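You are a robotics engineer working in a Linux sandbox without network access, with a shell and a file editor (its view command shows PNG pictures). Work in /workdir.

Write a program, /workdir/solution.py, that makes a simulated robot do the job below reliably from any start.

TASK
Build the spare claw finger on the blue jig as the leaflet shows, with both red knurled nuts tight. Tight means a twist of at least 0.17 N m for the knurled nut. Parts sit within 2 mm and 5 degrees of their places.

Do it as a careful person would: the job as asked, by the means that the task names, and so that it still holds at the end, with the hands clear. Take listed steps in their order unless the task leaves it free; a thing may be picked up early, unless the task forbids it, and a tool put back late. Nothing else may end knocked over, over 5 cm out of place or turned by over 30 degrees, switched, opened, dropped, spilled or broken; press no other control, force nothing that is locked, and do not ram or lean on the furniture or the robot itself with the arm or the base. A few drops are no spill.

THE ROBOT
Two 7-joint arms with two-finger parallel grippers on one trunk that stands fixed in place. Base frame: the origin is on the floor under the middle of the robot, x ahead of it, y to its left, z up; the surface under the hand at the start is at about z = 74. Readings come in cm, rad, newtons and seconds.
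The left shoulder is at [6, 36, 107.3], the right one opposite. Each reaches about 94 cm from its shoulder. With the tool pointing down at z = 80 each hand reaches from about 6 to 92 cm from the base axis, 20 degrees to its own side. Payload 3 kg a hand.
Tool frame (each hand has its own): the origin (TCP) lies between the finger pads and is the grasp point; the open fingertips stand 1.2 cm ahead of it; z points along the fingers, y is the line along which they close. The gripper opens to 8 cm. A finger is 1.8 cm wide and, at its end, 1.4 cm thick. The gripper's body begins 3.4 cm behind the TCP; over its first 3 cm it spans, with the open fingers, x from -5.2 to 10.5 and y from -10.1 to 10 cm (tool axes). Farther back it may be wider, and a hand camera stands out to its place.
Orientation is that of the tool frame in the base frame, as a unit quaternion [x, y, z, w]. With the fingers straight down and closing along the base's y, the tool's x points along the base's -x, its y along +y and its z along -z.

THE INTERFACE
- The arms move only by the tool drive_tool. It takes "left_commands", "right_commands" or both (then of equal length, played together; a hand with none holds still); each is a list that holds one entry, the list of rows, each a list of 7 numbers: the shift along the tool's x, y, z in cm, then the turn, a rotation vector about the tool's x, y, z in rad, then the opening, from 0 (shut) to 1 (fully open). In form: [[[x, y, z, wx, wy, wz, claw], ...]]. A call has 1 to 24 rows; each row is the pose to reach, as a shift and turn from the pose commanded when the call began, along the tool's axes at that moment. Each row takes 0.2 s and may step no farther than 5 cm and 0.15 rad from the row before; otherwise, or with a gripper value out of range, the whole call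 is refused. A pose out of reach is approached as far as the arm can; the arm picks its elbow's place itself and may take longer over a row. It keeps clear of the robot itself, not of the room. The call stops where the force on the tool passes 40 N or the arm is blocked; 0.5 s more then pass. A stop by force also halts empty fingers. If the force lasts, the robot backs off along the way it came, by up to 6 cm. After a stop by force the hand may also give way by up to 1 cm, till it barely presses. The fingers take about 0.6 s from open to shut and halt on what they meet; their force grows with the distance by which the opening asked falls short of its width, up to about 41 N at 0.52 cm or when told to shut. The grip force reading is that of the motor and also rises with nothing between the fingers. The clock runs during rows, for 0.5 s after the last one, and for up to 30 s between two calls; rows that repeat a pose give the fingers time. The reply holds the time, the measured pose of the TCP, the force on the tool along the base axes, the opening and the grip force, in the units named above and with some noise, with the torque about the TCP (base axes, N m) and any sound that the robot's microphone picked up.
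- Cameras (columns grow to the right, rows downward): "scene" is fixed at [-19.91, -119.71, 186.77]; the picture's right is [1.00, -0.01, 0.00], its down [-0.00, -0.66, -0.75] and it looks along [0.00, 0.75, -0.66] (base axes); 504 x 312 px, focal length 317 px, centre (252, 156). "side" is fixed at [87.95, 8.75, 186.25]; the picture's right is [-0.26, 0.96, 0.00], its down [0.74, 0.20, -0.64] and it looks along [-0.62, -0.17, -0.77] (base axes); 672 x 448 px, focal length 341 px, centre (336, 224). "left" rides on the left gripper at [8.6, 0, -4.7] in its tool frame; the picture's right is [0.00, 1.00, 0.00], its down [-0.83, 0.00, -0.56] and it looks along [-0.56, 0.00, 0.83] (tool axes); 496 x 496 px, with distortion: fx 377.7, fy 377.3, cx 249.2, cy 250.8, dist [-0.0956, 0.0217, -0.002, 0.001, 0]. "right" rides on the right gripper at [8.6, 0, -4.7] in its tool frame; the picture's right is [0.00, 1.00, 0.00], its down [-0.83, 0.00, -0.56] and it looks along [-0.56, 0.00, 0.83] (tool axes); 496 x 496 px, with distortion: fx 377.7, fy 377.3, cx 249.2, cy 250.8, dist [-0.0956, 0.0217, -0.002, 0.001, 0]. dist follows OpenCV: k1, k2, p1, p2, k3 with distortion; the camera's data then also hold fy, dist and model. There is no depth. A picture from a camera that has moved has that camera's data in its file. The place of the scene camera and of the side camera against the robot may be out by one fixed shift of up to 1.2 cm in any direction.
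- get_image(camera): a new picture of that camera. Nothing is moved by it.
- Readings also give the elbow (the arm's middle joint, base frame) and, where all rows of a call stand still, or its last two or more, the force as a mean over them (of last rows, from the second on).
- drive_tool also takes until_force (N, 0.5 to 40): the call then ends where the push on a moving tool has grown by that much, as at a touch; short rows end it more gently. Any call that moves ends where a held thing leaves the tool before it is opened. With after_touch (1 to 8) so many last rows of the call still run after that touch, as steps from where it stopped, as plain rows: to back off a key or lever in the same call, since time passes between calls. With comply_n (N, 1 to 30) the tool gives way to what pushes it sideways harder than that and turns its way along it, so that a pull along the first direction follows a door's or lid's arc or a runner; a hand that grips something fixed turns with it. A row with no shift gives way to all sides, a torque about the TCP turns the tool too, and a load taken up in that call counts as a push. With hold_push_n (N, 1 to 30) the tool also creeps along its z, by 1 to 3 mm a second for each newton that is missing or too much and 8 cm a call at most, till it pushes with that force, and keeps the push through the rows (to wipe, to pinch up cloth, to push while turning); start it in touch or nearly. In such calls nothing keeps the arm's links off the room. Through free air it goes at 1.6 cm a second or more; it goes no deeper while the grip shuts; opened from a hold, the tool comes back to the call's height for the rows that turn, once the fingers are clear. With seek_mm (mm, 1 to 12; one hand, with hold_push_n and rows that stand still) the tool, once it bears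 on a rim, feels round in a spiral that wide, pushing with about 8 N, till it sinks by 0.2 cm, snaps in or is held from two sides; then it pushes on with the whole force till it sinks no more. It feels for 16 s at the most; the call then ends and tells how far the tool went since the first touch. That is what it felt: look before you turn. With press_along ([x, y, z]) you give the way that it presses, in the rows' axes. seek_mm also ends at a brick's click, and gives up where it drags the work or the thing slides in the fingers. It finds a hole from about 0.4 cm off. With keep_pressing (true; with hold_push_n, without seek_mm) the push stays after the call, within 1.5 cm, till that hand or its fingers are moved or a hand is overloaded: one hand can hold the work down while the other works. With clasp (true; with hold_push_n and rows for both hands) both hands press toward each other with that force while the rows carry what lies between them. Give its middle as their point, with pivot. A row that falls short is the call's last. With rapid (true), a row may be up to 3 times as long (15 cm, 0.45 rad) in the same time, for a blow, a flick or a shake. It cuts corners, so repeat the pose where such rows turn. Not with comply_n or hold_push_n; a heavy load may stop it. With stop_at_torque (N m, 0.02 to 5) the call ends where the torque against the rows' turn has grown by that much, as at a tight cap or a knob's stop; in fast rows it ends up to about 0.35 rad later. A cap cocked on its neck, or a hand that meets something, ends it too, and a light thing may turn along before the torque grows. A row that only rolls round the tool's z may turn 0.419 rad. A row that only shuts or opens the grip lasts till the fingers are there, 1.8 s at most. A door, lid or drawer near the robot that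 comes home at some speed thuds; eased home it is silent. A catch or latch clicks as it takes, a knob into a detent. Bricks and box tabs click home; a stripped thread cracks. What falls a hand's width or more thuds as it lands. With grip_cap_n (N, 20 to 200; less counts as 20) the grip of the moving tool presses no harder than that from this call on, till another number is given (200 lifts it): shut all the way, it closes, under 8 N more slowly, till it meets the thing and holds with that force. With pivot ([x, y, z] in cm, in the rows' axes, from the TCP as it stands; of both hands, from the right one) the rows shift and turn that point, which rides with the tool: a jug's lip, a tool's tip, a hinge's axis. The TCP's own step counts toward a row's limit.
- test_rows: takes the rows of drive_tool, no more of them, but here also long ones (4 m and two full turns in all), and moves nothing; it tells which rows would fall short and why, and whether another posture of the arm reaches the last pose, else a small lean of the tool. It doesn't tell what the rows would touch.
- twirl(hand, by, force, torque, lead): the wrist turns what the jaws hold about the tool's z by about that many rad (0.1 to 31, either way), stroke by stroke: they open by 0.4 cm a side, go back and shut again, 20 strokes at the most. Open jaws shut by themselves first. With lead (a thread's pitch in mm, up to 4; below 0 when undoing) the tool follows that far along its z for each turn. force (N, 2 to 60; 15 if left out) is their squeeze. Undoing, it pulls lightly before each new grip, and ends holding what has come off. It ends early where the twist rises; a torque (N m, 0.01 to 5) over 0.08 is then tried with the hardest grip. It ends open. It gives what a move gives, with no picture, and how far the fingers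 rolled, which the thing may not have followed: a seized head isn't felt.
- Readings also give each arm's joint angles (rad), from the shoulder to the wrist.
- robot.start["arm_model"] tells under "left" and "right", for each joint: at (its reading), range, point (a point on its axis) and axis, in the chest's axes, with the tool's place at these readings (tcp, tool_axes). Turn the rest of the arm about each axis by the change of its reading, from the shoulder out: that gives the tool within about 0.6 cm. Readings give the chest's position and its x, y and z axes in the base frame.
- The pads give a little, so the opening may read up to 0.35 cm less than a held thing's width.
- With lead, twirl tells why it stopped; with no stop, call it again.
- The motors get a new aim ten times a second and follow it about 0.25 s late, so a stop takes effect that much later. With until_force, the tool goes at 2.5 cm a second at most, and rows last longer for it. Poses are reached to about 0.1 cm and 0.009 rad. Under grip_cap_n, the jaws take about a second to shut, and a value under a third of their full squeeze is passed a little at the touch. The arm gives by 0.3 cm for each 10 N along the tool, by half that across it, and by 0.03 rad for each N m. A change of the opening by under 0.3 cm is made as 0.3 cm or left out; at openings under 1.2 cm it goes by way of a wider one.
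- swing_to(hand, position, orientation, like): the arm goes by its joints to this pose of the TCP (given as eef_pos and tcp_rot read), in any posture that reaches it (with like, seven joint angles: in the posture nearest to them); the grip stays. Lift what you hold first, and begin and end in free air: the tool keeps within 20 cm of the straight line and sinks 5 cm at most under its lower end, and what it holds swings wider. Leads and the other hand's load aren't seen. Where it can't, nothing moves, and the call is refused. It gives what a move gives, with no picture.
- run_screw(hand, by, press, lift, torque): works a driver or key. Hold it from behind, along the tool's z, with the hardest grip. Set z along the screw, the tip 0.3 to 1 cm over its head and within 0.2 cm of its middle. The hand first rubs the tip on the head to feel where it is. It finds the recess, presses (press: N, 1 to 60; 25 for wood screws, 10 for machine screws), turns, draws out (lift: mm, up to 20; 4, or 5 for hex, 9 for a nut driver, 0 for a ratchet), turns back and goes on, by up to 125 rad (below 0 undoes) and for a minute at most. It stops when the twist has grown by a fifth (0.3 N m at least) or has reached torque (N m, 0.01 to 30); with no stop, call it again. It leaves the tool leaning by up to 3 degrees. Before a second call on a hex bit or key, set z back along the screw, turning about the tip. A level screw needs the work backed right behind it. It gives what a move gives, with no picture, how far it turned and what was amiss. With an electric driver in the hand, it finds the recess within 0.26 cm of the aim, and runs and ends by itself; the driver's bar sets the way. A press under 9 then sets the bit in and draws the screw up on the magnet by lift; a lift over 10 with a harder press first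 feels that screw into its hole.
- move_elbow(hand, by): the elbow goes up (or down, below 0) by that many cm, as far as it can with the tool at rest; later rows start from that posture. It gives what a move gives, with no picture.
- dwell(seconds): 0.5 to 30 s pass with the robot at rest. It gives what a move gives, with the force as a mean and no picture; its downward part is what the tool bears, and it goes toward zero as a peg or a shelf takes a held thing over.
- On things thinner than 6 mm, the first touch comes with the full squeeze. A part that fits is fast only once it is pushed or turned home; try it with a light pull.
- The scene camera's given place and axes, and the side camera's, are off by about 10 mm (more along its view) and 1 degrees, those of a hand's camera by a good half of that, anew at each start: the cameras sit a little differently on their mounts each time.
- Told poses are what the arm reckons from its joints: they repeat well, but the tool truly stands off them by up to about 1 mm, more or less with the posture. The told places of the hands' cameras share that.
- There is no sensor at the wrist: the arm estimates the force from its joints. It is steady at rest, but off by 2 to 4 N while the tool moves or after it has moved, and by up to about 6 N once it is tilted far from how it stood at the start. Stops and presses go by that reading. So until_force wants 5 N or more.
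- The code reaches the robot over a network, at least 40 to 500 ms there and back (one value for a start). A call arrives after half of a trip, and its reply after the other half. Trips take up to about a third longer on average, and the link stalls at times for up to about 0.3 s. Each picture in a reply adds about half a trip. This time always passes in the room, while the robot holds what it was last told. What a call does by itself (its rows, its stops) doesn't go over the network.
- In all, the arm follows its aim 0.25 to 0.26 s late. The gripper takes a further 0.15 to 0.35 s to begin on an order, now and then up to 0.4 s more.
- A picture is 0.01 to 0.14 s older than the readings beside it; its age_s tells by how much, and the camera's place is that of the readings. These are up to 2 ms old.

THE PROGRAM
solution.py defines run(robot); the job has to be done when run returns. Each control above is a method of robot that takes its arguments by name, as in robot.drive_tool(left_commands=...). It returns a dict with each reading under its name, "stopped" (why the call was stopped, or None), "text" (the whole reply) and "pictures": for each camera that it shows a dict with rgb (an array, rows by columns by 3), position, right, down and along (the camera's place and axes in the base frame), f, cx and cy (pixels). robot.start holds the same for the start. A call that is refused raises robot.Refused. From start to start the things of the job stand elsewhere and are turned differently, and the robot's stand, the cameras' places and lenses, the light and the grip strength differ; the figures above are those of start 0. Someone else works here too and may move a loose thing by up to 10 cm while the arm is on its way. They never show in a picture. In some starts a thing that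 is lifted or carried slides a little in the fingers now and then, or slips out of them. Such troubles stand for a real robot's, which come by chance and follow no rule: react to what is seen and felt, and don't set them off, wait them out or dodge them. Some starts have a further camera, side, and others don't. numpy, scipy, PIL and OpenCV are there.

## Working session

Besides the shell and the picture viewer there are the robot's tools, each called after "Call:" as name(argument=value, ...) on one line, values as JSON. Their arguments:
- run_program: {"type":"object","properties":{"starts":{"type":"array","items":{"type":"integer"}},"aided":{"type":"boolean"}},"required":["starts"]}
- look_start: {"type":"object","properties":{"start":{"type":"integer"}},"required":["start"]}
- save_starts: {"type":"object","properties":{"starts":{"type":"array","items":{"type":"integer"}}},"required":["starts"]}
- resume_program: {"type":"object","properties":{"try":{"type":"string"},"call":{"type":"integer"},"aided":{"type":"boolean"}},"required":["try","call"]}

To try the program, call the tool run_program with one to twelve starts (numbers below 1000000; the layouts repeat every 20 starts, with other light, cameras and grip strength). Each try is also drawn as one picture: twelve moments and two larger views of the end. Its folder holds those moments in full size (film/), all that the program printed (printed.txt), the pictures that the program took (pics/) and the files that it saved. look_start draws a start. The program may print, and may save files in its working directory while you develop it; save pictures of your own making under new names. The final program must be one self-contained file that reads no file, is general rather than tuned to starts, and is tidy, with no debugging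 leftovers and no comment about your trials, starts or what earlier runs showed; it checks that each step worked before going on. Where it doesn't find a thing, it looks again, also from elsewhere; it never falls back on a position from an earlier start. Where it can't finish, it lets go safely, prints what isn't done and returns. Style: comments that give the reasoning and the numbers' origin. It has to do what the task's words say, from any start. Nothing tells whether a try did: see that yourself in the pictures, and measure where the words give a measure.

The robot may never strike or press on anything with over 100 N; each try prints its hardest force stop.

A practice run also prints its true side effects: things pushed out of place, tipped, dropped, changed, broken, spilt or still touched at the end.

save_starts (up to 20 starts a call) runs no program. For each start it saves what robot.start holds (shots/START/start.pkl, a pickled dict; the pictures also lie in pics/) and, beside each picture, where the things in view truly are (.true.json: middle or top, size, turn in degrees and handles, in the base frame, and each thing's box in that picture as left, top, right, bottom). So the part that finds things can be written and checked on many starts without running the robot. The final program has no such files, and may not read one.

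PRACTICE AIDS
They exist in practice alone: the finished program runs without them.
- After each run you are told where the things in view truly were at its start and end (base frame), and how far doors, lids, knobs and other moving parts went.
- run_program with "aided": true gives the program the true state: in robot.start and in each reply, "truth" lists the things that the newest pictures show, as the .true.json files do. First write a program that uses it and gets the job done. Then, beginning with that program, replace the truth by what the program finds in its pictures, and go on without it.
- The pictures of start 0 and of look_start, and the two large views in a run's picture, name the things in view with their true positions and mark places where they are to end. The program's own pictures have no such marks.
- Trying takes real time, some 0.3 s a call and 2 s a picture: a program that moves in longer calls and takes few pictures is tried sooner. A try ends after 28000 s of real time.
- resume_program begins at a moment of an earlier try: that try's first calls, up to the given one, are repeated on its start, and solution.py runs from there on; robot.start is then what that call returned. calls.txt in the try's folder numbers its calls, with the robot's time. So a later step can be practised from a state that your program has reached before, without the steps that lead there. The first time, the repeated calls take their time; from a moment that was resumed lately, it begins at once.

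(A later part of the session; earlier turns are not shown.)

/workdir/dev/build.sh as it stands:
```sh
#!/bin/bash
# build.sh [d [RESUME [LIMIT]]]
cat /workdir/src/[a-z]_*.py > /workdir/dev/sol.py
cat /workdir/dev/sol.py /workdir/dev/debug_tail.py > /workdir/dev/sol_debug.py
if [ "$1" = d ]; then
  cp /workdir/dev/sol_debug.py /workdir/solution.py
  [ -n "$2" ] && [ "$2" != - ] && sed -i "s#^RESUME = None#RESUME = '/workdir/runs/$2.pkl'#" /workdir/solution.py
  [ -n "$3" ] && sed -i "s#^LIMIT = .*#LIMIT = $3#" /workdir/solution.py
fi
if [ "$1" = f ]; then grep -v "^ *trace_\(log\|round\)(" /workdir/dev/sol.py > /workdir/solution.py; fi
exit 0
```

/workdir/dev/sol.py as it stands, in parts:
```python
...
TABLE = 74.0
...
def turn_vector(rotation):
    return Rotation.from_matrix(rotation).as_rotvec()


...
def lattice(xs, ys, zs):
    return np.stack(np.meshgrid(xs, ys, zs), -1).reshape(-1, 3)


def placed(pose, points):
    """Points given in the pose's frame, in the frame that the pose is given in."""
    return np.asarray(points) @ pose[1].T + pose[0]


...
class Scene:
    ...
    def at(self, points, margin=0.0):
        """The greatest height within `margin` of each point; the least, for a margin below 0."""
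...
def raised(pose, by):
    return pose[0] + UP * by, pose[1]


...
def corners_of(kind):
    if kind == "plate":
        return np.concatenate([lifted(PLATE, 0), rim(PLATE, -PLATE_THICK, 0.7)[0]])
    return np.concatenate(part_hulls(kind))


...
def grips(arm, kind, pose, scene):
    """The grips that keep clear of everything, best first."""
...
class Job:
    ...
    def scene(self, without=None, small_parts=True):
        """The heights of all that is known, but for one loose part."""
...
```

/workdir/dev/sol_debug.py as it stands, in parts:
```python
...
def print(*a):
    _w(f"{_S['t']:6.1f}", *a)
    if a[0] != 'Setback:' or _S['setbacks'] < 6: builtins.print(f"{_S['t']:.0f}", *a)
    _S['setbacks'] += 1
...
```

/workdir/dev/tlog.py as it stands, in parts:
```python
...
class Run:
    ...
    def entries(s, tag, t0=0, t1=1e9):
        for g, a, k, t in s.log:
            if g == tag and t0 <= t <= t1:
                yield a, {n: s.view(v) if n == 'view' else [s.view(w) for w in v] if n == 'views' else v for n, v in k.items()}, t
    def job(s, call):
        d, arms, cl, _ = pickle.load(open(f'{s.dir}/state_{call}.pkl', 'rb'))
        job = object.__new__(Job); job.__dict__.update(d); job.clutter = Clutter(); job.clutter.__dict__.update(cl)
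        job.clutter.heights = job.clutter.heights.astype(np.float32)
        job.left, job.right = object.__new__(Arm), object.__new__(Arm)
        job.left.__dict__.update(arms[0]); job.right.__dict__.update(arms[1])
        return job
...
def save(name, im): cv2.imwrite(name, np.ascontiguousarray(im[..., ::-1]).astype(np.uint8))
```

```bash
cd /workdir/runs; grep -v '??' 024_start43/log.txt | cut -c1-220 | head -50; echo; grep '??' 024_start43/log.txt | head -8; cat ../dev/tgrip.py; cat ../dev/tmc.py
```

```text
   0.0 == call 0 done 0 [] [ 0.3  0.2  0.1  1.9 -0.   1.1  0.4] [ 0.1 -0.4  0.1  2.6  0.   0.9  0.1]
   5.5 == call 5 done 0 [] [ 0.5 -0.3  0.3  2.6 -0.   0.7  0.8] [ 0.2 -0.5 -0.4  2.8 -0.2  0.8 -1.5]
  17.6 == call 17 done 0 [] [ 0.1  0.6  0.5  1.8 -0.4  0.8 -1.4] [ 0.2 -0.5 -0.4  2.8 -0.2  0.8 -1.5]
  34.2 == call 31 done 0 [] [-0.4 -0.5  0.3  2.8  0.2  0.8 -1.9] [ 0.1  0.6  0.5  1.9 -0.3  0.8 -1.5]
  45.2 survey: nut [ 47.12 -26.6   75.83] nut [ 51.01 -18.54  75.83] roller [ 58.56 -23.8   76.03] bushing [ 46.94 -14.39  76.35] spacer [ 47.74 -32.9   74.95] spacer [ 44.36 -31.19  74.96] bolt [ 67.25 -25.98  74.4 ] bo
  75.4 locate: bolt 0.58 [ 67.13 -25.74  74.37] z[ 0.97 -0.22 -0.08] x165 | TRUE [-0.03 -0.06  0.03] y165 t94
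  75.4 Setback: the fingers cannot get at the bolt
  75.4 == call 52 done 0 [] [-0.4 -0.5  0.3  2.8  0.2  0.8 -1.9] [-0.5  0.9  0.8  1.8 -0.8  0.9 -2.5]
  89.1 survey: nut [ 47.1  -26.59  75.88] nut [ 51.   -18.53  75.88] roller [ 58.54 -23.75  76.44] bushing [ 46.9  -14.3   76.35] spacer [ 47.75 -32.86  75.03] spacer [ 44.36 -31.15  75.05] bolt [ 67.22 -25.95  74.51] bo
 112.2 locate: bolt 0.58 [ 67.13 -25.75  74.37] z[ 0.97 -0.22 -0.07] x98 | TRUE [-0.03 -0.05  0.03] y165 t94
 112.2 Setback: the fingers cannot get at the bolt
 112.2 == call 73 done 0 [] [-0.4 -0.5  0.3  2.8  0.2  0.8 -1.9] [-0.7  1.   1.   1.7 -1.   1.  -2.4]
 122.7 swing: right [ 0.09 -0.45 -0.16  2.78 -0.09  0.81 -1.56] (np.float64(0.010002438598580767), np.float64(0.0031605174787043963)) 
 134.1 survey: nut [ 51.   -18.53  75.87] nut [ 46.98 -26.59  75.85] roller [ 58.54 -23.75  76.07] bushing [ 46.9  -14.3   76.38] spacer [ 47.74 -32.86  75.03] spacer [ 44.36 -31.14  75.05] bolt [ 66.83 -17.05  74.48] bo
 160.7 locate: bolt 0.58 [ 67.13 -25.75  74.37] z[ 0.98 -0.21 -0.06] x100 | TRUE [-0.03 -0.05  0.03] y165 t94
 160.7 Setback: the fingers cannot get at the bolt
 160.7 == call 97 done 0 [] [-0.4 -0.5  0.3  2.8  0.2  0.8 -1.9] [-0.2  0.7  0.4  1.8 -0.4  0.7 -2.7]
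 177.1 survey: nut [ 50.98 -18.55  75.85] nut [ 47.1  -26.59  75.88] roller [ 58.54 -23.77  76.42] bushing [ 46.93 -14.41  76.42] spacer [ 47.73 -32.88  75.01] spacer [ 44.34 -31.16  75.03] bolt [ 66.82 -17.06  74.45] bo
 202.4 locate: bolt 0.58 [ 67.13 -25.75  74.38] z[ 0.97 -0.22 -0.07] x-172 | TRUE [-0.03 -0.05  0.02] y165 t94
 202.4 grip: pass it over 1.90 [ 66.75 -25.66  75.31] z[-0.07  0.02 -1.  ] x167 
 212.6 last look: 0.64 [ 0.01 -0.   -0.01] 
 216.9 at grip: 0.01 [-0.01  0.   -0.  ] 
 224.6 slide: 0.04 
 224.6 inspect: bolt 0.50 [-0.48 -0.    0.9 ] [-0. -0. -0.] [-30.   -0.    0.1] | TRUE [-0.    0.07 -0.06] y85 t43
 233.0 hand over: 0.06 1.92 45.10 [0.   0.71 0.71] 
 244.5 swing: right [ 0.09 -0.45 -0.15  2.78 -0.09  0.81 -1.55] (np.float64(0.04237489390206047), np.float64(0.0031605174787041976)) 
 248.4 slide: 0.04 
 248.4 inspect: bolt 0.61 [-0.06 -0.    1.95] [-0.  0. -0.] [-0. -0. -0.] | TRUE [-0.13  0.    0.07] y-4 t2
 253.2 put down: [   0. -180.] [ 0.01 -0.05  0.01] 
 255.7 == call 150 done 0 [] [ 0.6  0.4  0.1  2.2 -0.1  0.5 -2.3] [ 0.1 -0.4 -0.2  2.8 -0.1  0.8 -1.6]
 272.2 locate: bolt 0.52 [46.53 -0.03 76.  ] z[-0. -0.  1.] x0 | TRUE [-0.03  0.03  0.  ] y-4 t0
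 272.2 grip: build it in 1.90 [46.53 -0.03 77.5 ] z[ 0.  0. -1.] x7 
 275.1 last look: 0.56 [ 0.   -0.02  0.  ] 
 280.0 at grip: 0.05 [-0.02 -0.04  0.02] 
 284.7 slide: 0.04 
 284.7 inspect: bolt 0.61 [ 0.03 -0.    1.51] [0. 0. 0.] [ -0.1  -0.  -27. ] | TRUE [-0.05 -0.    0.03] y-1 t0
 284.7 jig: [ 0.09 -0.01] -0.03 False 
 289.5 touch: [ 0.07 -0.02 -0.01] [1.6 0.8 0.7] 
 292.8 == call 178 done 0 [0] [ 0.1 -0.4 -0.2  2.8 -0.2  0.8 -1.6] [-0.1  0.7  0.6  2.  -0.6  0.7 -2. ]
 297.9 jig: [ 0.07 -0.  ] 0.01 False 
 297.9 sits: bolt 0.62 [-0.03  0.04 -0.08] 0.85 | TRUE [0.01 0.01 0.03] y-28 t0
 297.9 == call 184 done 1 [] [ 0.1 -0.4 -0.2  2.8 -0.2  0.8 -1.6] [ 0.1  0.6  0.4  2.  -0.4  0.6 -1. ]
 308.7 locate: bolt 0.58 [ 67.   -16.84  74.34] z[ 1.   -0.02 -0.08] x149 | TRUE [-0.   -0.06  0.06] y-91 t94
 308.7 Setback: the fingers cannot get at the bolt
 308.7 == call 193 done 1 [] [ 0.1 -0.4 -0.2  2.8 -0.2  0.8 -1.6] [-0.2  0.8  0.6  1.7 -0.6  0.8 -2.5]
 321.8 survey: nut [ 50.97 -18.53  75.84] nut [ 47.08 -26.6   75.87] roller [ 58.56 -23.76  76.35] bushing [ 46.87 -14.3   76.33] spacer [ 47.73 -32.87  75.01] spacer [ 44.34 -31.17  75.01] bolt [ 66.84 -17.02  74.43] {}
 344.5 locate: bolt 0.59 [ 67.02 -16.85  74.34] z[ 1.   -0.02 -0.08] x157 | TRUE [-0.02 -0.05  0.06] y-91 t94
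 344.5 Setback: the fingers cannot get at the bolt
 344.5 == call 214 done 1 [] [ 0.1 -0.4 -0.2  2.8 -0.2  0.8 -1.6] [-0.5  1.   0.9  1.7 -0.9  1.  -2.3]
 355.9 swing: right [ 0.09 -0.45 -0.16  2.78 -0.1   0.81 -1.55] (np.float64(0.02534988670129346), np.float64(0.004000598801102848)) 

from tfit import *
rs={**pickle.load(open('/tmp/rs0.pkl','rb')),**pickle.load(open('/tmp/rs1.pkl','rb'))}
class R: start={s+k:v for s in('left','right') for k,v in(('_eef_pos',[50,-30,100]),('_tcp_rot',[0,1,0,0]),('_width',8),('_contact_force',[0,0,0]))}
t0=time.time()
for s in range(20,40):
    V,J=views(s);job=Job(R);job.jig=(J,np.eye(3));job.board,_,P,C=rs[s];out='';job.clutter.note(V,job.jig)
    for k,p in P:
        c=[x[5] for x in C if x[0]==k and np.linalg.norm(x[5][0]-p[0])<1.2];p=c[0] if c else p
        if p[1][2,2]>.985: p=(p[0],np.eye(3))
        job.loose.append((k,p))
    for kind,_ in STEPS:
        if kind=='plate': continue
        part=max((q for q in job.loose if q[0]==kind),key=lambda q:q[1][0][2]);sc=job.scene(without=part)
        g=next(grips(job.right,kind,part[1],sc),None);job.loose=[q for q in job.loose if q is not part]
        tilt=np.degrees(np.arccos(part[1][1][2,2]))
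        if g is None: out+=f' {kind}{tilt:.0f}:NONE';continue
        tool,w,op,top,then=g;held=(local(tool,part[1][0]),tool[1].T@pointing(top));pts=placed(tool,hand_points(op,w))
        m=max(m for m in(.1,.2,.35,.6) if sc.room(pts,m)>.07)
        if then!=BUILD or m<.35 or tilt>10: out+=f' | {kind}{tilt:.0f}:{then.split()[0]} b{np.degrees(pitch_of(held)):.0f} t{np.degrees(np.arccos(-tool[1][2,2])):.0f} z{held[0][2]:.1f} m{m} w{w:.1f}'
    print(s,out)
print((time.time()-t0)/160)
# Monte Carlo: parts lying at random places; how often is there no grip?
from tlog import *
import time
from multiprocessing import Pool
rng = np.random.default_rng(int(sys.argv[1]) if len(sys.argv) > 1 else 0)
r = Run('022_start32')
def case(seed):
    rng = np.random.default_rng(seed)
    job = r.job(243)
    kind, done = [('bolt', 1), ('spacer', 4), ('roller', 5), ('bushing', 6), ('nut', 8)][seed % 5]
    job.done = set(range(done)); job.loose = []
    ground = job.ground()
    for _ in range(1000):
        xy = job.jig[0][:2] + rng.uniform((-10, -28), (8, 12))
        a = rng.uniform(0, 2*np.pi); ax = np.array([np.cos(a), np.sin(a), 0.05 if kind == 'bolt' else 0]); ax[2] *= -1
        ax = unit(ax)
        if kind == 'nut': ax = [UP, -UP, -UP, unit(ax - 0.5*UP)][rng.integers(4)]
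        pose = (np.r_[xy, 90], pointing(ax))
        pts = placed(pose, corners_of(kind))
        pose = raised(pose, -ground.room(pts, 0.0))
        pts = placed(pose, corners_of(kind))
        low = pts[:, 2].min()
        # rests on one level
        if abs(low - ground.at(pose[0])) < 0.05 and ground.at(pose[0], -0.3) == ground.at(pose[0]): break
    t = time.time()
    g = next(grips(job.right, kind, pose, job.scene()), None)
    return kind, local(job.jig, pose[0]), ax, g and g.then, time.time() - t
if __name__ == '__main__':
    res = Pool(4).map(case, range(400))
    print(Counter((k, t) for k, _, _, t, _ in res), max(x[-1] for x in res))
    for x in res:
        if x[3] is None: print(x[:3])
```

```bash
cd /workdir/dev; ./build.sh; cat > t7.py <<'E'
from tlog import *
for name, call, t0 in (('024_start55', 85, 130), ('024_start43', 193, 300)):
    r = Run(name); job = r.job(call)
    a, k, t = next(r.entries('locate', t0))
    part = [p for p in job.loose if p[0]=='bolt'][-1]
    print(name, job.jig[0], job.board and (job.board[0], np.degrees(turn_vector(job.board[1])[2])), part[1][0], [(n, p[0]) for n, p in job.loose])
    sc = job.scene(without=part)
    g = list(grips(job.right, 'bolt', part[1], sc)); print(len(g))
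    c = part[1][0]
    xs = np.arange(-12, 12, .1); G = lattice(xs, xs, [0]) + c
    H = (sc.at(G).reshape(len(xs), len(xs)) - TABLE)
    im = cv2.applyColorMap(np.uint8(np.clip(H*60, 0, 255)), cv2.COLORMAP_VIRIDIS)[..., ::-1]
    im = cv2.resize(im, (496, 496), interpolation=cv2.INTER_NEAREST)
    for p in placed(part[1], corners_of('bolt')): cv2.circle(im, (int((p[0]-c[0]+12)/24*496), int((p[1]-c[1]+12)/24*496)), 1, (255,0,0), -1)
    row = np.hstack([im] + [v.rgb.astype(np.uint8) for v in k['views'][:2]])
    out = row if name.endswith('55') else np.vstack([out, row])
save('a.png', out)
E
python3 t7.py
```

```text
024_start55 [58.58  6.95 74.01] (array([ 55.6 , -17.54,  74.  ]), np.float64(0.050552403850400544)) [51.95 -5.3  74.3 ] [('nut', array([ 47.97, -19.57,  75.91])), ('nut', array([ 58.47, -21.92,  75.91])), ('roller', array([ 51.6 , -12.03,  76.25])), ('bushing', array([ 43.89, -14.02,  74.74])), ('spacer', array([ 48.67, -23.55,  76.15])), ('spacer', array([ 48.58, -29.16,  75.06])), ('bolt', array([51.95, -5.3 , 74.3 ]))]
0
024_start43 [58.59  2.01 73.98] (array([ 55.49, -22.32,  74.  ]), np.float64(-0.7720264894769086)) [ 67.   -16.84  74.34] [('nut', array([ 50.98, -18.55,  75.85])), ('nut', array([ 47.1 , -26.59,  75.88])), ('roller', array([ 58.54, -23.77,  76.42])), ('bushing', array([ 46.93, -14.41,  76.42])), ('spacer', array([ 47.73, -32.88,  75.01])), ('spacer', array([ 44.34, -31.16,  75.03])), ('bolt', array([ 67.  , -16.84,  74.34]))]
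0
```

View /workdir/dev/a.png

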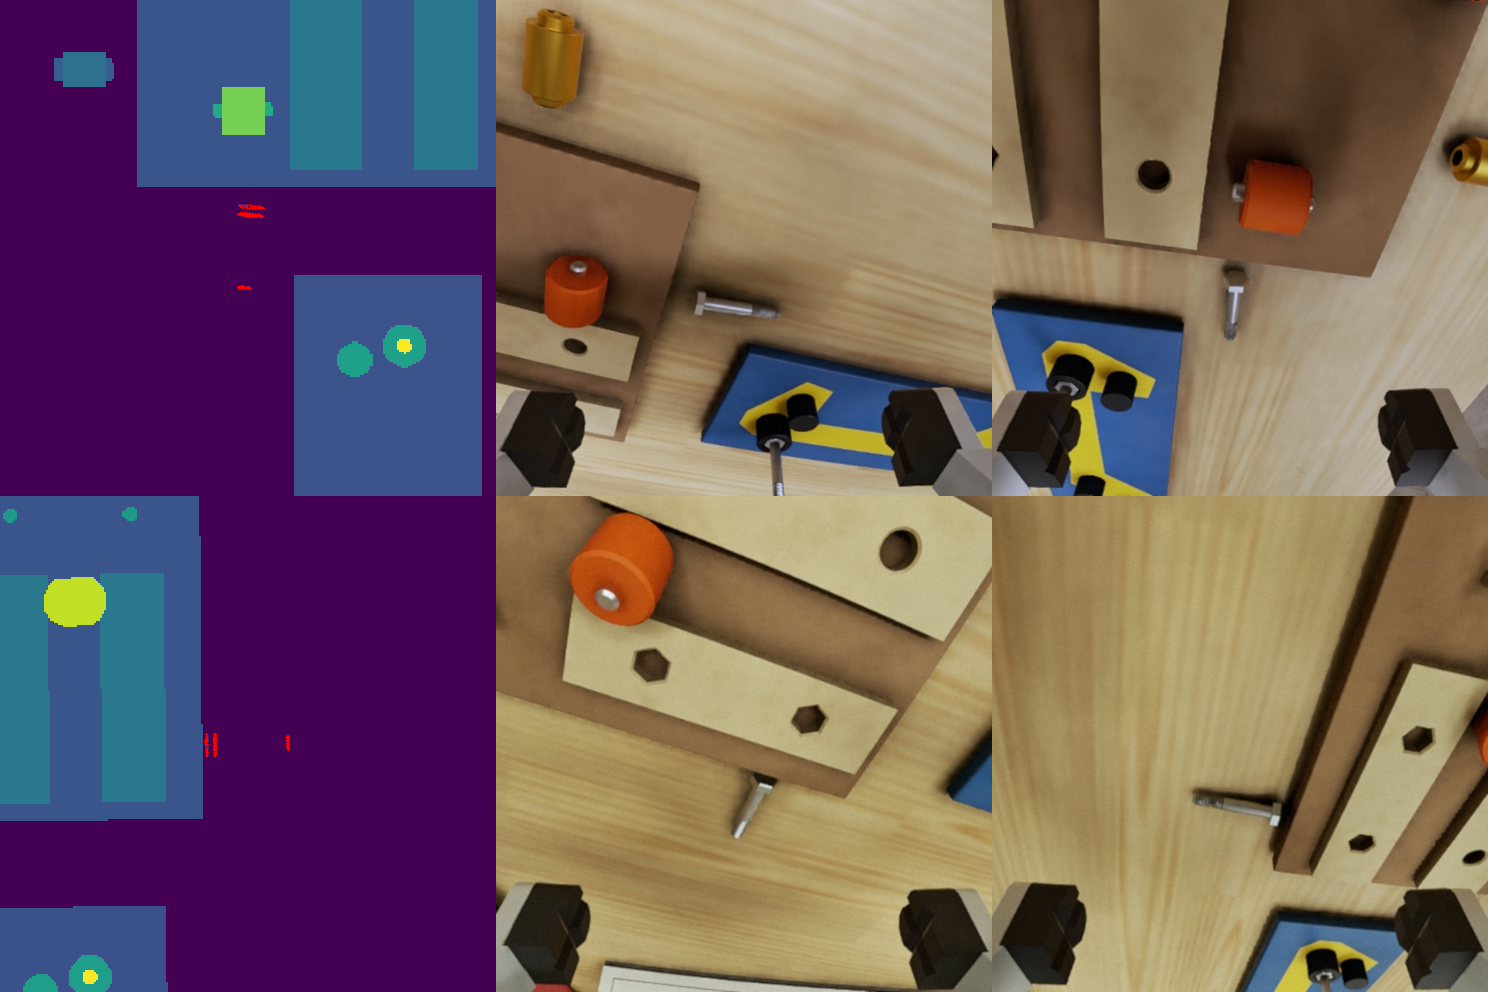

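```bash
cd /workdir; cat src/e_parts.py
```

```text
# ---------------------------------------------------------------------------
# Small parts: stacks of cylinders, fitted to their outlines in several pictures
# ---------------------------------------------------------------------------
# Each piece is (from, to, radius) along the part's z, which points up once it is built in.
PIECES = {
    "bolt": [(-1.6, 1.95, 0.3), (-2.0, -1.6, 0.577)],
    "spacer": [(-1.0, 1.0, 0.61)],
    "roller": [(-1.0, 1.0, 1.1), (-1.35, 1.35, 0.3)],
    "bushing": [(-1.0, 1.0, 0.8), (-1.35, 1.35, 0.5)],
    "nut": [(-0.22, 0.73, 1.12), (-0.73, -0.22, 0.66)],
}
ANGLES = np.arange(24) * np.pi / 12
CIRCLE = np.stack([np.cos(ANGLES), np.sin(ANGLES)], 1)
HEXAGON = CIRCLE * (np.cos(np.pi / 6) / np.cos(ANGLES % (np.pi / 3) - np.pi / 6))[:, None]


def hull_points(low, high, radius, section=CIRCLE):
    return np.concatenate([lifted(section * radius, low), lifted(section * radius, high)])


def part_hulls(kind):
    return [hull_points(*piece, HEXAGON if kind == "bolt" and i else CIRCLE)
            for i, piece in enumerate(PIECES[kind])]


def coloured_hulls(kind):
    """The convex pieces that show the part's colour, then the spots on its two ends that do not."""
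    hulls = part_hulls(kind)
    if kind == "roller":
        return np.array([hulls[0], hull_points(-1.35, -1.0, 0.27), hull_points(1.0, 1.35, 0.27)]), 1
    if kind in ("nut", "bushing"):
        end = max(piece[1] for piece in PIECES[kind])
        return np.array(hulls + [hull_points(z, z, 0.3) for z in (-end, end)]), 2
    return np.array(hulls), len(hulls)


class Patch:
    """The pixels round a part in one picture, to be compared with the outline of a pose."""

    def __init__(self, view, kind, centre, reach, scene, samples=26):
        self.view, (self.hulls, self.solid) = view, coloured_hulls(kind)
        scale = view.focal[0] / max(local(view.pose, centre)[2], 3)
        self.step = max(1.0, reach * scale / samples)
        ticks = np.arange(-reach * scale, reach * scale, self.step)
        offsets = np.stack(np.meshgrid(ticks, ticks), -1).reshape(-1, 2)
        pixels = view.project(centre) + offsets[np.linalg.norm(offsets, axis=1) < reach * scale]
        pixels = pixels[(sample(view["clear"], pixels, 0) > 0.99) & ~np.isnan(sample(view[kind], pixels))]
        if scene and len(pixels):
            pixels = pixels[(sample(view[kind], pixels) > 0.5) | ~scene.hides(view, pixels, centre)]
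        self.seen = sample(view[kind], pixels)
        self.extent = (pixels @ CIRCLE.T).T.astype(np.float32)
        self.scale = scale
        # Metal mirrors the wood in places, so colour that is missing inside its outline counts less.
        # On a bolt these are the lower sides, which makes it look 1 mm higher than it is.
        self.shown = {"bolt": 0.45, "bushing": 0.7}.get(kind, 1)
        self.lift = 0.1 * UP * (kind == "bolt")

    def distance(self, pose):
        """How far, in pixels, each pixel lies outside the coloured part at this pose."""
        support = (self.view.project(placed(pose, self.hulls) + self.lift) @ CIRCLE.T).max(1).astype(np.float32)
        outside = (self.extent - support[:self.solid, :, None]).max(1).min(0)
        if len(support) > self.solid:
            facing = local(pose, self.view.pose[0])[2]
            if abs(facing) > 1.5:
                spot = support[self.solid + int(facing > 0)]
                outside = np.maximum(outside, -(self.extent - spot[:, None]).max(0))
        return outside

    def drawn(self, pose, blur=0, swell=0):
        soft = max(blur * self.scale, 0.7 * self.step, 0.8)
        return 0.5 - 0.5 * np.tanh((self.distance(pose) - np.tanh(swell)) / soft)

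    def gaps(self, pose, blur, swell):
        gaps = self.drawn(pose, blur, swell) - self.seen
        return np.where(gaps > 0, self.shown * gaps, gaps)


def agreement(patches, pose, swell=0):
    """Overlap of drawn and seen outlines over their union, counted to 8 mm round the part."""
    both = either = 0
    for patch in patches:
        near = patch.distance(pose) < 0.8 * patch.scale
        drawn, seen = patch.drawn(pose, 0, swell)[near], patch.seen[near]
        both, either = both + np.minimum(drawn, seen).sum(), either + np.maximum(drawn, seen).sum()
    return float(both / (either + 20))


def shifted(pose, step, frame):
    """The pose after a shift and a turn that are given in the axes `frame`."""
    return pose[0] + frame @ step[:3], turn(frame @ step[3:6]) @ pose[1]


def fit_outline(patches, pose, spread, blurs, frame=np.eye(3)):
    """(agreement, pose) for the pose near the given one that suits the patches best.

    Coarse blurs come first. A blurred camera swells or shrinks all outlines by
    up to a pixel; that is fitted too, or it would be taken for a tilt.
    """
    x, spread = np.zeros(7), np.r_[spread, 0.1]
    for blur in blurs:
        def gaps(x):
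            moved = shifted(pose, x, frame)
            return np.concatenate([patch.gaps(moved, blur, x[6]) for patch in patches])

        x = solve(gaps, spread, [0.8], x)
    return agreement(patches, shifted(pose, x, frame), x[6]), shifted(pose, x, frame)


def bolt_edges(eye):
    """Points on the edges of a bolt that show from `eye`, and the edges' directions, in the bolt's frame."""
    (_, tip, radius), (foot, shoulder, corner) = PIECES["bolt"]
    facing, aside = CIRCLE[2::4] @ eye[:2] > corner * np.cos(np.pi / 6), radius * unit(np.cross(UP, eye))
    lines = [(side * aside + shoulder * UP, side * aside + tip * UP, 8) for side in (1, -1)]
    for k, (a, b) in enumerate(zip(corner * CIRCLE[::4], corner * np.roll(CIRCLE[::4], -1, 0))):
        lines += [(lifted(a, z), lifted(b, z), 6) for z, up in ((shoulder, 1), (foot, -1))
                  if facing[k] or up * (eye[2] - z) > 0]
        if facing[k] != facing[k - 1]:
            lines.append((lifted(a, foot), lifted(a, shoulder), 3))
    points = np.concatenate([np.linspace(a, b, count + 2)[1:-1] for a, b, count in lines])
    along = np.concatenate([[b - a] * count for a, b, count in lines])
    # The shank hides a point if the line of sight passes through it.
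    sight = eye - points
    passing = points + sight * np.clip(-(points * sight)[:, :2].sum(1) / (sight[:, :2] ** 2).sum(1), 0, 1)[:, None]
    shown = (np.linalg.norm(passing[:, :2], axis=1) > 0.93 * radius) | (passing[:, 2] < shoulder) | (passing[:, 2] > tip)
    return points[shown], along[shown]


def fit_bolt_edges(views, pose, shifts):
    """(sharpness, pose) for the spin and the one of these shifts at which a bolt's edges are sharpest.

    Steel takes on the colours round it, but its edges always show: they give its hexagon's turn to 6 degrees.
    """
    fits = []
    for axes in (pose[1] @ yawed(spin) for spin in np.radians(np.arange(0, 60, 3))):
        total = count = 0
        for view in views:
            points, along = bolt_edges(local((pose[0], axes), view.pose[0]))
            points = placed((pose[0], axes), points)
            tangent = unit(view.project(points + 0.01 * along @ axes.T) - view.project(points))
            pixels = view.project(points + shifts[:, None])
            step = np.linalg.norm(sample(view["rightward"], pixels) * tangent[:, 1:]
                                  - sample(view["downward"], pixels) * tangent[:, :1], axis=-1)
            clear = sample(view["clear"], pixels, 0)
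            total, count = total + (clear * step / (step + 12)).sum(1), count + clear.sum(1)
        sharpness = total / (count + 5)
        fits.append((float(sharpness.max()), (pose[0] + shifts[sharpness.argmax()], axes)))
    return max(fits, key=lambda found: found[0])


def pointing(axis):
    """A rotation whose z is the axis: the shortest swing from straight up."""
    swing = np.cross(UP, axis)
    size = np.linalg.norm(swing)
    return turn((swing / size if size > 1e-6 else np.array([1.0, 0, 0])) * np.arctan2(size, axis[2]))


def first_axes(kind):
    """Directions to start a fit from. Only bolts and nuts have two different ends."""
    leaning = [np.r_[np.sin(0.8) * d, np.cos(0.8)] for d in CIRCLE[::6]]
    lying = [np.r_[d, 0] for d in CIRCLE[::3]]
    if kind == "bolt":
        return [UP] + lying
    return [UP] + leaning + (lying[::2] + [-UP] if kind == "nut" else lying[:4])


def fit_part(kind, views, centre, scene):
    """(score, pose) of the part near `centre`: the agreement, less where it could not rest so."""
    corners = np.concatenate(part_hulls(kind))
    size = np.linalg.norm(corners, axis=1).max()

    def ranked(patches, poses, blurs):
        fits = [fit_outline(patches, pose, [0.7, 0.7, 0.7, 0.4, 0.4, 0.4], blurs) for pose in poses]
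        return sorted(((score * scene.bears(placed(pose, corners)), pose) for score, pose in fits),
                      key=lambda found: -found[0])

    rough = ranked([Patch(view, kind, centre, size + 1.3, scene, 14) for view in views],
                   [(centre, pointing(axis)) for axis in first_axes(kind)], [0.25, 0.15, 0.08, 0.05])
    if rough[0][0] < 0.2:
        return rough[0]
    return ranked([Patch(view, kind, rough[0][1][0], size + 0.9, scene) for view in views],
                  [pose for _, pose in rough[:3]], [0.05, 0, 0, 0])[0]


def refine_part(kind, views, centre, scene):
    """As fit_part, for close views. What leans by under 10 degrees stands upright, since it would not stay so."""
    score, pose = fit_part(kind, views, centre, scene)
    if kind == "bolt":
        score = np.sqrt(score * fit_bolt_edges(views, pose, lattice(*[np.linspace(-0.18, 0.18, 7)] * 3))[0])
    if pose[1][2, 2] > np.cos(np.radians(10)):
        patches = [Patch(view, kind, pose[0], 2.6, scene, 45) for view in views]
        pose = fit_outline(patches, (pose[0], np.eye(3)), [0.3, 0.3, 0.3, 1e-4, 1e-4, 1e-4], [0] * 5)[1]
        afloat = pose[0][2] + min(piece[0] for piece in PIECES[kind]) - scene.at(pose[0])
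        if abs(afloat) < 0.2:
            pose = pose[0] - UP * afloat, pose[1]
    return score, pose
```

```bash
cd /workdir/dev; cat > t7.py <<'E'
from tlog import *
for name, call, t0 in (('024_start55', 85, 130), ('024_start43', 193, 300)):
    r = Run(name); job = r.job(call)
    part = [p for p in job.loose if p[0]=='bolt'][-1]
    sc = job.scene(without=part)
    for dz in (0, 0.03, 0.06, 0.1):
        g = list(grips(job.right, 'bolt', raised(part[1], dz), sc)); print(name, dz, len(g), g and (g[0].then, g[0].tool[0]), placed(part[1], corners_of('bolt'))[:,2].min())
E
python3 t7.py; cd ../runs; grep -h "locate:" 02[34]_*/log.txt | grep -v 'z\[ *-\?0\. *-\?0\. *1\.' | awk '{k=$3" "$5" "$6; print}' | cut -c1-140 | awk '{key=$3 substr($0, index($0,"["), 9); if (c[key]++ < 1) print}' | head -70
```

```text
024_start55 0 0 [] 73.7672855362859
024_start55 0.03 0 [] 73.7672855362859
024_start55 0.06 0 [] 73.7672855362859
024_start55 0.1 9 ('pass it over', array([51.99, -5.82, 75.35])) 73.7672855362859
024_start43 0 0 [] 73.88286348541794
024_start43 0.03 0 [] 73.88286348541794
024_start43 0.06 3 ('pass it over', array([ 66.62, -16.83,  75.33])) 73.88286348541794
024_start43 0.1 18 ('pass it over', array([ 66.62, -16.83,  75.37])) 73.88286348541794
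 373.9 locate: bushing 0.88 [ 61.94 -28.07  74.8 ] z[ 1.    0.01 -0.03] x166 | TRUE [-0.04 -0.03 -0.  ] y90 t90
 439.0 locate: bushing 0.03 [41.63 -4.98 75.15] z[-0.55  0.78 -0.29] x53 | TRUE [ 3.77 -5.42 -0.35] y-144 t90
 466.6 locate: bushing 0.86 [ 45.48 -10.34  74.75] z[-0.62  0.78  0.07] x37 | TRUE [-0.08 -0.06  0.05] y-144 t90
 945.2 locate: nut 0.86 [ 49.81 -17.61  74.98] z[0.01 0.87 0.49] x3 | TRUE [-0.11  0.11  0.12] y-14 t55
 985.1 locate: nut 0.85 [41.92 -4.94 75.11] z[-1.   -0.03  0.  ] x89 | TRUE [-0.12 -0.06  0.09] y91 t90
 304.7 locate: spacer 0.79 [ 63.44 -28.4   74.59] z[-0.22  0.98 -0.02] x13 | TRUE [-0.04 -0.1   0.11] y-164 t90
 428.6 locate: roller 0.89 [65.9  -7.92 75.32] z[0.37 0.21 0.9 ] x-6 | TRUE [ 0.    0.02 -0.02] y-114 t25
 391.8 locate: roller 0.88 [50.19 -0.79 75.1 ] z[-0.02  1.    0.07] x0 | TRUE [ 0.01 -0.11  0.  ] y-177 t90
 583.3 locate: nut 0.85 [45.61 -5.28 74.98] z[-0.58  0.13  0.8 ] x-5 | TRUE [-0.11 -0.02  0.02] y171 t30
 926.7 locate: nut 0.90 [61.88 -2.59 74.96] z[0.   0.47 0.88] x-15 | TRUE [ 0.02 -0.01  0.04] y84 t24
  66.8 locate: bolt 0.64 [ 67.01 -25.72  74.49] z[ 0.97 -0.22 -0.05] x91 | TRUE [ 0.09 -0.08 -0.09] y165 t94
 174.9 locate: bolt 0.64 [ 66.93 -16.83  74.43] z[ 1.   -0.01 -0.08] x101 | TRUE [ 0.07 -0.07 -0.03] y-91 t94
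 555.1 locate: roller 0.88 [ 58.58 -23.7   76.49] z[ 0.46 -0.    0.89] x-2 | TRUE [ 0.02  0.   -0.09] y-13 t25
 131.1 locate: bolt 0.61 [59.56 -2.63 75.47] z[ 0.63 -0.78  0.01] x38 | TRUE [-0.06 -0.07 -0.07] y-142 t93
 327.0 locate: bolt 0.52 [ 44.27 -16.95  74.47] z[-0.99 -0.13 -0.03] x-89 | TRUE [-0.27 -0.05 -0.07] y-82 t94
 611.5 locate: roller 0.91 [ 49.89 -17.57  76.25] z[0.22 0.98 0.01] x-13 | TRUE [ 0.01 -0.03 -0.05] y167 t90
 711.4 locate: bushing 0.88 [ 65.71 -15.56  75.22] z[-0.79  0.06  0.61] x1 | TRUE [-0.01  0.06 -0.02] y-101 t127
 220.1 locate: bolt 0.60 [61.2   3.58 74.52] z[ 0.38  0.92 -0.11] x-32 | TRUE [ 0.    0.02 -0.12] y-23 t94
 343.1 locate: bolt 0.60 [41.38 14.91 74.44] z[-0.99 -0.03 -0.1 ] x-126 | TRUE [-0.08 -0.01 -0.04] y90 t94
 477.8 locate: bolt 0.31 [ 43.42 -29.77  74.64] z[-0.68 -0.71  0.15] x-36 | TRUE [10.88 39.17  3.36] y-91 t0
 531.7 locate: bolt 0.59 [41.29 14.96 74.39] z[-1.   -0.01 -0.07] x-146 | TRUE [-0.09  0.04  0.01] y88 t94
 934.1 locate: roller 0.90 [53.96 -9.28 76.51] z[0.87 0.02 0.49] x42 | TRUE [ 0.04 -0.02 -0.01] y-158 t61
1296.1 locate: nut 0.89 [40.13  0.2  75.03] z[-0.76 -0.07  0.65] x27 | TRUE [-0.03  0.   -0.03] y153 t48
 425.1 locate: roller 0.86 [ 44.7  -18.55  75.09] z[ 1.    0.03 -0.  ] x92 | TRUE [-0.1   0.05  0.01] y91 t90
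 538.5 locate: bushing 0.80 [ 44.8  -13.75  74.78] z[1.   0.01 0.04] x-79 | TRUE [-0.1   0.05  0.02] y92 t90
 967.0 locate: nut 0.84 [47.82 -4.95 74.72] z[ 0.01 -0.02 -1.  ] x-2 | TRUE [-0.02  0.05 -0.02] y-126 t180
 131.9 locate: bolt 0.63 [67.94 -5.84 74.96] z[-0.15  0.98  0.16] x7 | TRUE [-0.14  0.24 -0.06] y-82 t77
 226.7 locate: bolt 0.56 [51.45  5.05 74.43] z[-0.99  0.02 -0.14] x-159 | TRUE [-0.15 -0.05 -0.03] y179 t94
 319.4 locate: bolt 0.57 [51.14 -7.18 74.49] z[ 0.06  1.   -0.06] x-2 | TRUE [-0.04  0.08 -0.09] y176 t94
 364.1 locate: bolt 0.40 [51.38  4.94 74.93] z[-1.   -0.   -0.01] x-94 | TRUE [-0.08  0.06 -0.53] y-180 t94
 426.2 locate: bolt 0.50 [52.11  6.63 74.46] z[-0.98 -0.19 -0.02] x-87 | TRUE [-0.21 -0.03 -0.06] y-167 t93
 503.8 locate: bolt 0.51 [52.13  6.62 74.48] z[-0.98 -0.17 -0.07] x-138 | TRUE [-0.23 -0.02 -0.08] y-167 t93
 298.5 locate: roller 0.88 [ 56.76 -21.47  76.48] z[-0.34 -0.31  0.89] x-4 | TRUE [ 0.04 -0.03 -0.08] y-174 t25
 352.5 locate: bushing 0.87 [53.76 -7.34 74.81] z[0.98 0.19 0.  ] x101 | TRUE [ 0.04 -0.06 -0.01] y103 t90
 388.4 locate: bushing 0.90 [40.79  4.92 74.82] z[-0.05  1.   -0.01] x3 | TRUE [ 0.01 -0.02 -0.02] y1 t90
 190.8 locate: bolt 0.64 [51.97 -5.4  74.43] z[-0.08  0.99 -0.08] x5 | TRUE [-0.07  0.1  -0.03] y-86 t94
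 653.8 locate: bolt 0.65 [46.63  1.11 74.42] z[-0.8   0.6  -0.08] x59 | TRUE [-0.13  0.09 -0.02] y-123 t93
 951.1 locate: roller 0.88 [ 51.63 -11.92  76.32] z[ 1.   -0.02  0.  ] x-91 | TRUE [-0.13 -0.08 -0.12] y89 t90
 315.7 locate: roller 0.83 [ 44.31 -12.2   75.17] z[1.   0.03 0.01] x27 | TRUE [-0.01 -0.   -0.07] y-90 t90
 358.0 locate: roller 0.90 [46.51 10.26 75.33] z[-0.02  0.43  0.9 ] x1 | TRUE [-0.01 -0.06 -0.03] y101 t24
 856.7 locate: nut 0.87 [ 65.46 -16.35  75.  ] z[0.49 0.03 0.87] x-1 | TRUE [ 0.04 -0.05 -0.1 ] y85 t23
 568.8 locate: nut 0.86 [ 40.65 -18.1   75.11] z[-0.68 -0.02  0.73] x13 | TRUE [-0.15 -0.   -0.11] y-23 t34
 919.2 locate: nut 0.88 [ 40.63 -26.48  75.07] z[-0.49  0.02  0.87] x6 | TRUE [-0.03 -0.02 -0.07] y-23 t24
  75.4 locate: bolt 0.58 [ 67.13 -25.74  74.37] z[ 0.97 -0.22 -0.08] x165 | TRUE [-0.03 -0.06  0.03] y165 t94
 308.7 locate: bolt 0.58 [ 67.   -16.84  74.34] z[ 1.   -0.02 -0.08] x149 | TRUE [-0.   -0.06  0.06] y-91 t94
 344.5 locate: bolt 0.59 [ 67.02 -16.85  74.34] z[ 1.   -0.02 -0.08] x157 | TRUE [-0.02 -0.05  0.06] y-91 t94
 392.9 locate: bolt 0.58 [ 67.03 -16.84  74.34] z[ 0.99  0.   -0.1 ] x129 | TRUE [-0.03 -0.06  0.06] y-91 t94
 571.6 locate: bolt 0.59 [ 67.04 -16.87  74.35] z[ 1.   -0.02 -0.08] x159 | TRUE [-0.04 -0.03  0.05] y-91 t94
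 138.9 locate: bolt 0.58 [61.27  3.71 74.39] z[ 0.39  0.91 -0.12] x-33 | TRUE [-0.07 -0.11  0.01] y-23 t94
 492.6 locate: roller 0.89 [53.98 -9.29 76.51] z[0.87 0.02 0.5 ] x21 | TRUE [ 0.02 -0.01 -0.01] y-158 t61
 877.6 locate: nut 0.89 [40.09  0.19 74.97] z[-0.76 -0.08  0.64] x15 | TRUE [0.01 0.01 0.03] y153 t48
1155.5 locate: nut 0.90 [47.11  2.39 74.95] z[0.03 0.49 0.87] x5 | TRUE [-0.01  0.01  0.05] y62 t26
 562.5 locate: nut 0.90 [40.98  0.92 74.93] z[-0.45  0.12  0.88] x6 | TRUE [ 0.02 -0.02  0.07] y-104 t24
  90.2 locate: bolt 0.54 [67.95 -5.66 74.91] z[-0.1   0.98  0.16] x5 | TRUE [-0.15  0.06 -0.01] y-82 t77
 222.3 locate: bolt 0.53 [51.13 -7.07 74.44] z[ 0.05  1.   -0.03] x-2 | TRUE [-0.03 -0.03 -0.04] y176 t94
 547.3 locate: roller 0.87 [ 49.39 -16.91  75.39] z[-0.44  0.02  0.9 ] x-2 | TRUE [-0.09  0.01 -0.09] y-98 t25
 418.3 locate: roller 0.91 [ 53.23 -16.07  76.43] z[0.46 0.11 0.88] x-8 | TRUE [ 0.07  0.07 -0.03] y156 t25
 313.6 locate: roller 0.90 [ 56.17 -16.1   76.47] z[ 0.86 -0.19  0.47] x4 | TRUE [ 0.13 -0.1   0.03] y-118 t63
 140.7 locate: bolt 0.58 [51.95 -5.3  74.3 ] z[-0.08  0.99 -0.12] x6 | TRUE [-0.05 -0.    0.1 ] y-86 t94
 178.0 locate: bolt 0.58 [51.93 -5.29 74.28] z[-0.1   0.99 -0.1 ] x5 | TRUE [-0.03 -0.01  0.12] y-86 t94
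 262.4 locate: bolt 0.59 [51.94 -5.28 74.29] z[-0.09  0.99 -0.11] x6 | TRUE [-0.04 -0.02  0.11] y-86 t94
 699.0 locate: bolt 0.59 [51.96 -5.25 74.36] z[-0.09  0.99 -0.09] x6 | TRUE [-0.06 -0.05  0.04] y-86 t94
 983.4 locate: bolt 0.44 [53.26 14.28 74.75] z[-0.75  0.6  -0.29] x70 | TRUE [-0.06  0.02  0.15] y46 t110
 319.3 locate: roller 0.82 [ 44.33 -12.17  75.14] z[1.   0.03 0.01] x48 | TRUE [-0.03 -0.03 -0.04] y-90 t90
```

```bash
cd /workdir/runs; ls 024_start38 | head -20; grep twirl 024_start38/log.txt | head -8 | cut -c1-420; echo; grep twirl 024_start45/log.txt | cut -c1-420; echo; for s in 48 51 53 54 37; do echo $s; grep twirl 024_start$s/log.txt | head -6 | cut -c1-300; done; tail -5 024_start38/calls.txt
```

```text
calls.txt
film
film.png
log.pkl
log.txt
pics
printed.txt
solution.py
state_0.pkl
state_100.pkl
state_106.pkl
state_137.pkl
state_144.pkl
state_173.pkl
state_180.pkl
state_19.pkl
state_207.pkl
state_214.pkl
state_240.pkl
state_247.pkl
 519.1 twirl: 15.00 0.25 [54.26 -0.63 81.07] ['fingers rolled: 14.992', 'strokes: 6'] 
 578.9 twirl: 15.00 0.25 [54.21 -0.59 80.91] ['fingers rolled: 14.992', 'strokes: 6'] 
 619.3 twirl: 9.10 0.25 [54.12 -0.5  80.83] ['fingers rolled: 9.093', 'strokes: 4'] 
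 641.1 twirl: 4.00 0.25 [54.28 -0.62 80.72] ['fingers rolled: 3.997', 'strokes: 2'] 
 662.5 twirl: 4.00 0.25 [54.25 -0.49 80.79] ['fingers rolled: 3.997', 'strokes: 2'] 
 685.8 twirl: 4.00 0.25 [54.26 -0.54 80.78] ['fingers rolled: 3.997', 'strokes: 2'] 
 704.2 twirl: 4.00 0.25 [54.19 -0.55 80.73] ['fingers rolled: 3.997', 'strokes: 2'] 
 723.8 twirl: 4.00 0.25 [54.23 -0.45 80.77] ['fingers rolled: 3.997', 'strokes: 2'] 

1018.0 twirl: 15.00 0.25 [54.27  9.35 81.09] ['fingers rolled: 14.992', 'strokes: 6'] 
1078.5 twirl: 15.00 0.25 [54.2   9.47 80.77] ['fingers rolled: 14.992', 'strokes: 6'] 
1115.5 twirl: 9.10 0.25 [54.24  9.34 80.84] ['fingers rolled: 5.428', 'strokes: 4', 'stopped: the twist at the wrist rose to the torque asked for'] 
1132.0 twirl: 3 0.25 [54.24  9.43 80.77] ['fingers rolled: 0.035', 'strokes: 2', 'stopped: the twist at the wrist rose to the torque asked for'] 
1293.6 twirl: 15.00 0.25 [54.39 22.6  81.07] ['fingers rolled: 14.992', 'strokes: 6'] 
1353.9 twirl: 15.00 0.25 [54.47 22.48 80.93] ['fingers rolled: 14.992', 'strokes: 6'] 
1390.2 twirl: 9.10 0.25 [54.45 22.67 80.64] ['fingers rolled: 5.079', 'strokes: 4', 'stopped: the twist at the wrist rose to the torque asked for'] 
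1406.7 twirl: 3 0.25 [54.3  22.79 80.74] ['fingers rolled: 0.035', 'strokes: 2', 'stopped: the twist at the wrist rose to the torque asked for'] 

48
 696.0 twirl: 15.00 0.25 [54.32  9.44 80.97] ['fingers rolled: 14.992', 'strokes: 6'] 
 758.8 twirl: 15.00 0.25 [54.3   9.38 80.72] ['fingers rolled: 14.992', 'strokes: 6'] 
 824.0 twirl: 9.10 0.25 [54.23  9.52 80.86] ['fingers rolled: 9.093', 'strokes: 7'] 
 839.0 twirl: 4.00 0.25 [54.33  9.41 80.68] ['fingers rolled: 3.997', 'strokes: 2'] 
 860.5 twirl: 4.00 0.25 [54.33  9.36 80.69] ['fingers rolled: 3.997', 'strokes: 2'] 
 882.7 twirl: 4.00 0.25 [54.3   9.39 80.7 ] ['fingers rolled: 3.997', 'strokes: 2'] 
51
 812.1 twirl: 15.00 0.25 [64.33 -0.6  81.17] ['fingers rolled: 14.992', 'strokes: 6'] 
 872.8 twirl: 15.00 0.25 [64.39 -0.66 80.76] ['fingers rolled: 14.992', 'strokes: 6'] 
 913.5 twirl: 9.10 0.25 [64.34 -0.54 80.81] ['fingers rolled: 9.093', 'strokes: 4'] 
 931.3 twirl: 4.00 0.25 [64.34 -0.6  80.66] ['fingers rolled: 3.997', 'strokes: 2'] 
 952.6 twirl: 4.00 0.25 [64.37 -0.53 80.81] ['fingers rolled: 3.997', 'strokes: 2'] 
 975.0 twirl: 4.00 0.25 [64.28 -0.53 80.79] ['fingers rolled: 3.997', 'strokes: 2'] 
53
 643.4 twirl: 15.00 0.25 [54.23 -0.68 81.23] ['fingers rolled: 14.992', 'strokes: 6'] 
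 703.8 twirl: 15.00 0.25 [54.25 -0.68 80.83] ['fingers rolled: 14.992', 'strokes: 6'] 
 744.9 twirl: 9.10 0.25 [54.18 -0.63 80.79] ['fingers rolled: 9.093', 'strokes: 4'] 
 763.2 twirl: 4.00 0.25 [54.28 -0.7  80.71] ['fingers rolled: 3.997', 'strokes: 2'] 
 782.0 twirl: 4.00 0.25 [54.3  -0.6  80.69] ['fingers rolled: 3.997', 'strokes: 2'] 
 803.7 twirl: 4.00 0.25 [54.27 -0.68 80.7 ] ['fingers rolled: 3.997', 'strokes: 2'] 
54
 542.8 twirl: 15.00 0.25 [54.15 -0.56 81.21] ['fingers rolled: 14.992', 'strokes: 6'] 
 604.0 twirl: 15.00 0.25 [54.27 -0.52 80.88] ['fingers rolled: 14.992', 'strokes: 6'] 
 644.4 twirl: 9.10 0.25 [54.17 -0.55 80.74] ['fingers rolled: 9.093', 'strokes: 4'] 
 665.7 twirl: 4.00 0.25 [54.23 -0.47 80.73] ['fingers rolled: 3.997', 'strokes: 2'] 
 687.4 twirl: 4.00 0.25 [54.2  -0.5  80.67] ['fingers rolled: 3.997', 'strokes: 2'] 
 708.9 twirl: 4.00 0.25 [54.24 -0.59 80.71] ['fingers rolled: 3.997', 'strokes: 2'] 
37
 719.5 twirl: 15.00 0.25 [54.36 -5.43 81.15] ['fingers rolled: 14.992', 'strokes: 6'] 
 780.1 twirl: 15.00 0.25 [54.29 -5.54 80.91] ['fingers rolled: 14.992', 'strokes: 6'] 
 814.8 twirl: 9.10 0.25 [54.32 -5.56 80.88] ['fingers rolled: 5.166', 'strokes: 4', 'stopped: the twist at the wrist rose to the torque asked for'] 
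 832.5 twirl: 3 0.25 [54.35 -5.64 80.81] ['fingers rolled: 0.035', 'strokes: 2', 'stopped: the twist at the wrist rose to the torque asked for'] 
 871.0 twirl: 11.05 0.25 [54.32 -5.58 80.89] ['fingers rolled: 0.035', 'strokes: 2', 'stopped: the twist at the wrist rose to the torque asked for'] 
 885.5 twirl: 3 0.25 [54.35 -5.57 80.86] ['fingers rolled: 0.035', 'strokes: 2', 'stopped: the twist at the wrist rose to the torque asked for'] 
605 1790.4 s drive_tool
606 1800.7 s twirl
607 1806.1 s drive_tool
608 1809.0 s drive_tool
609 1819.9 s twirl
```

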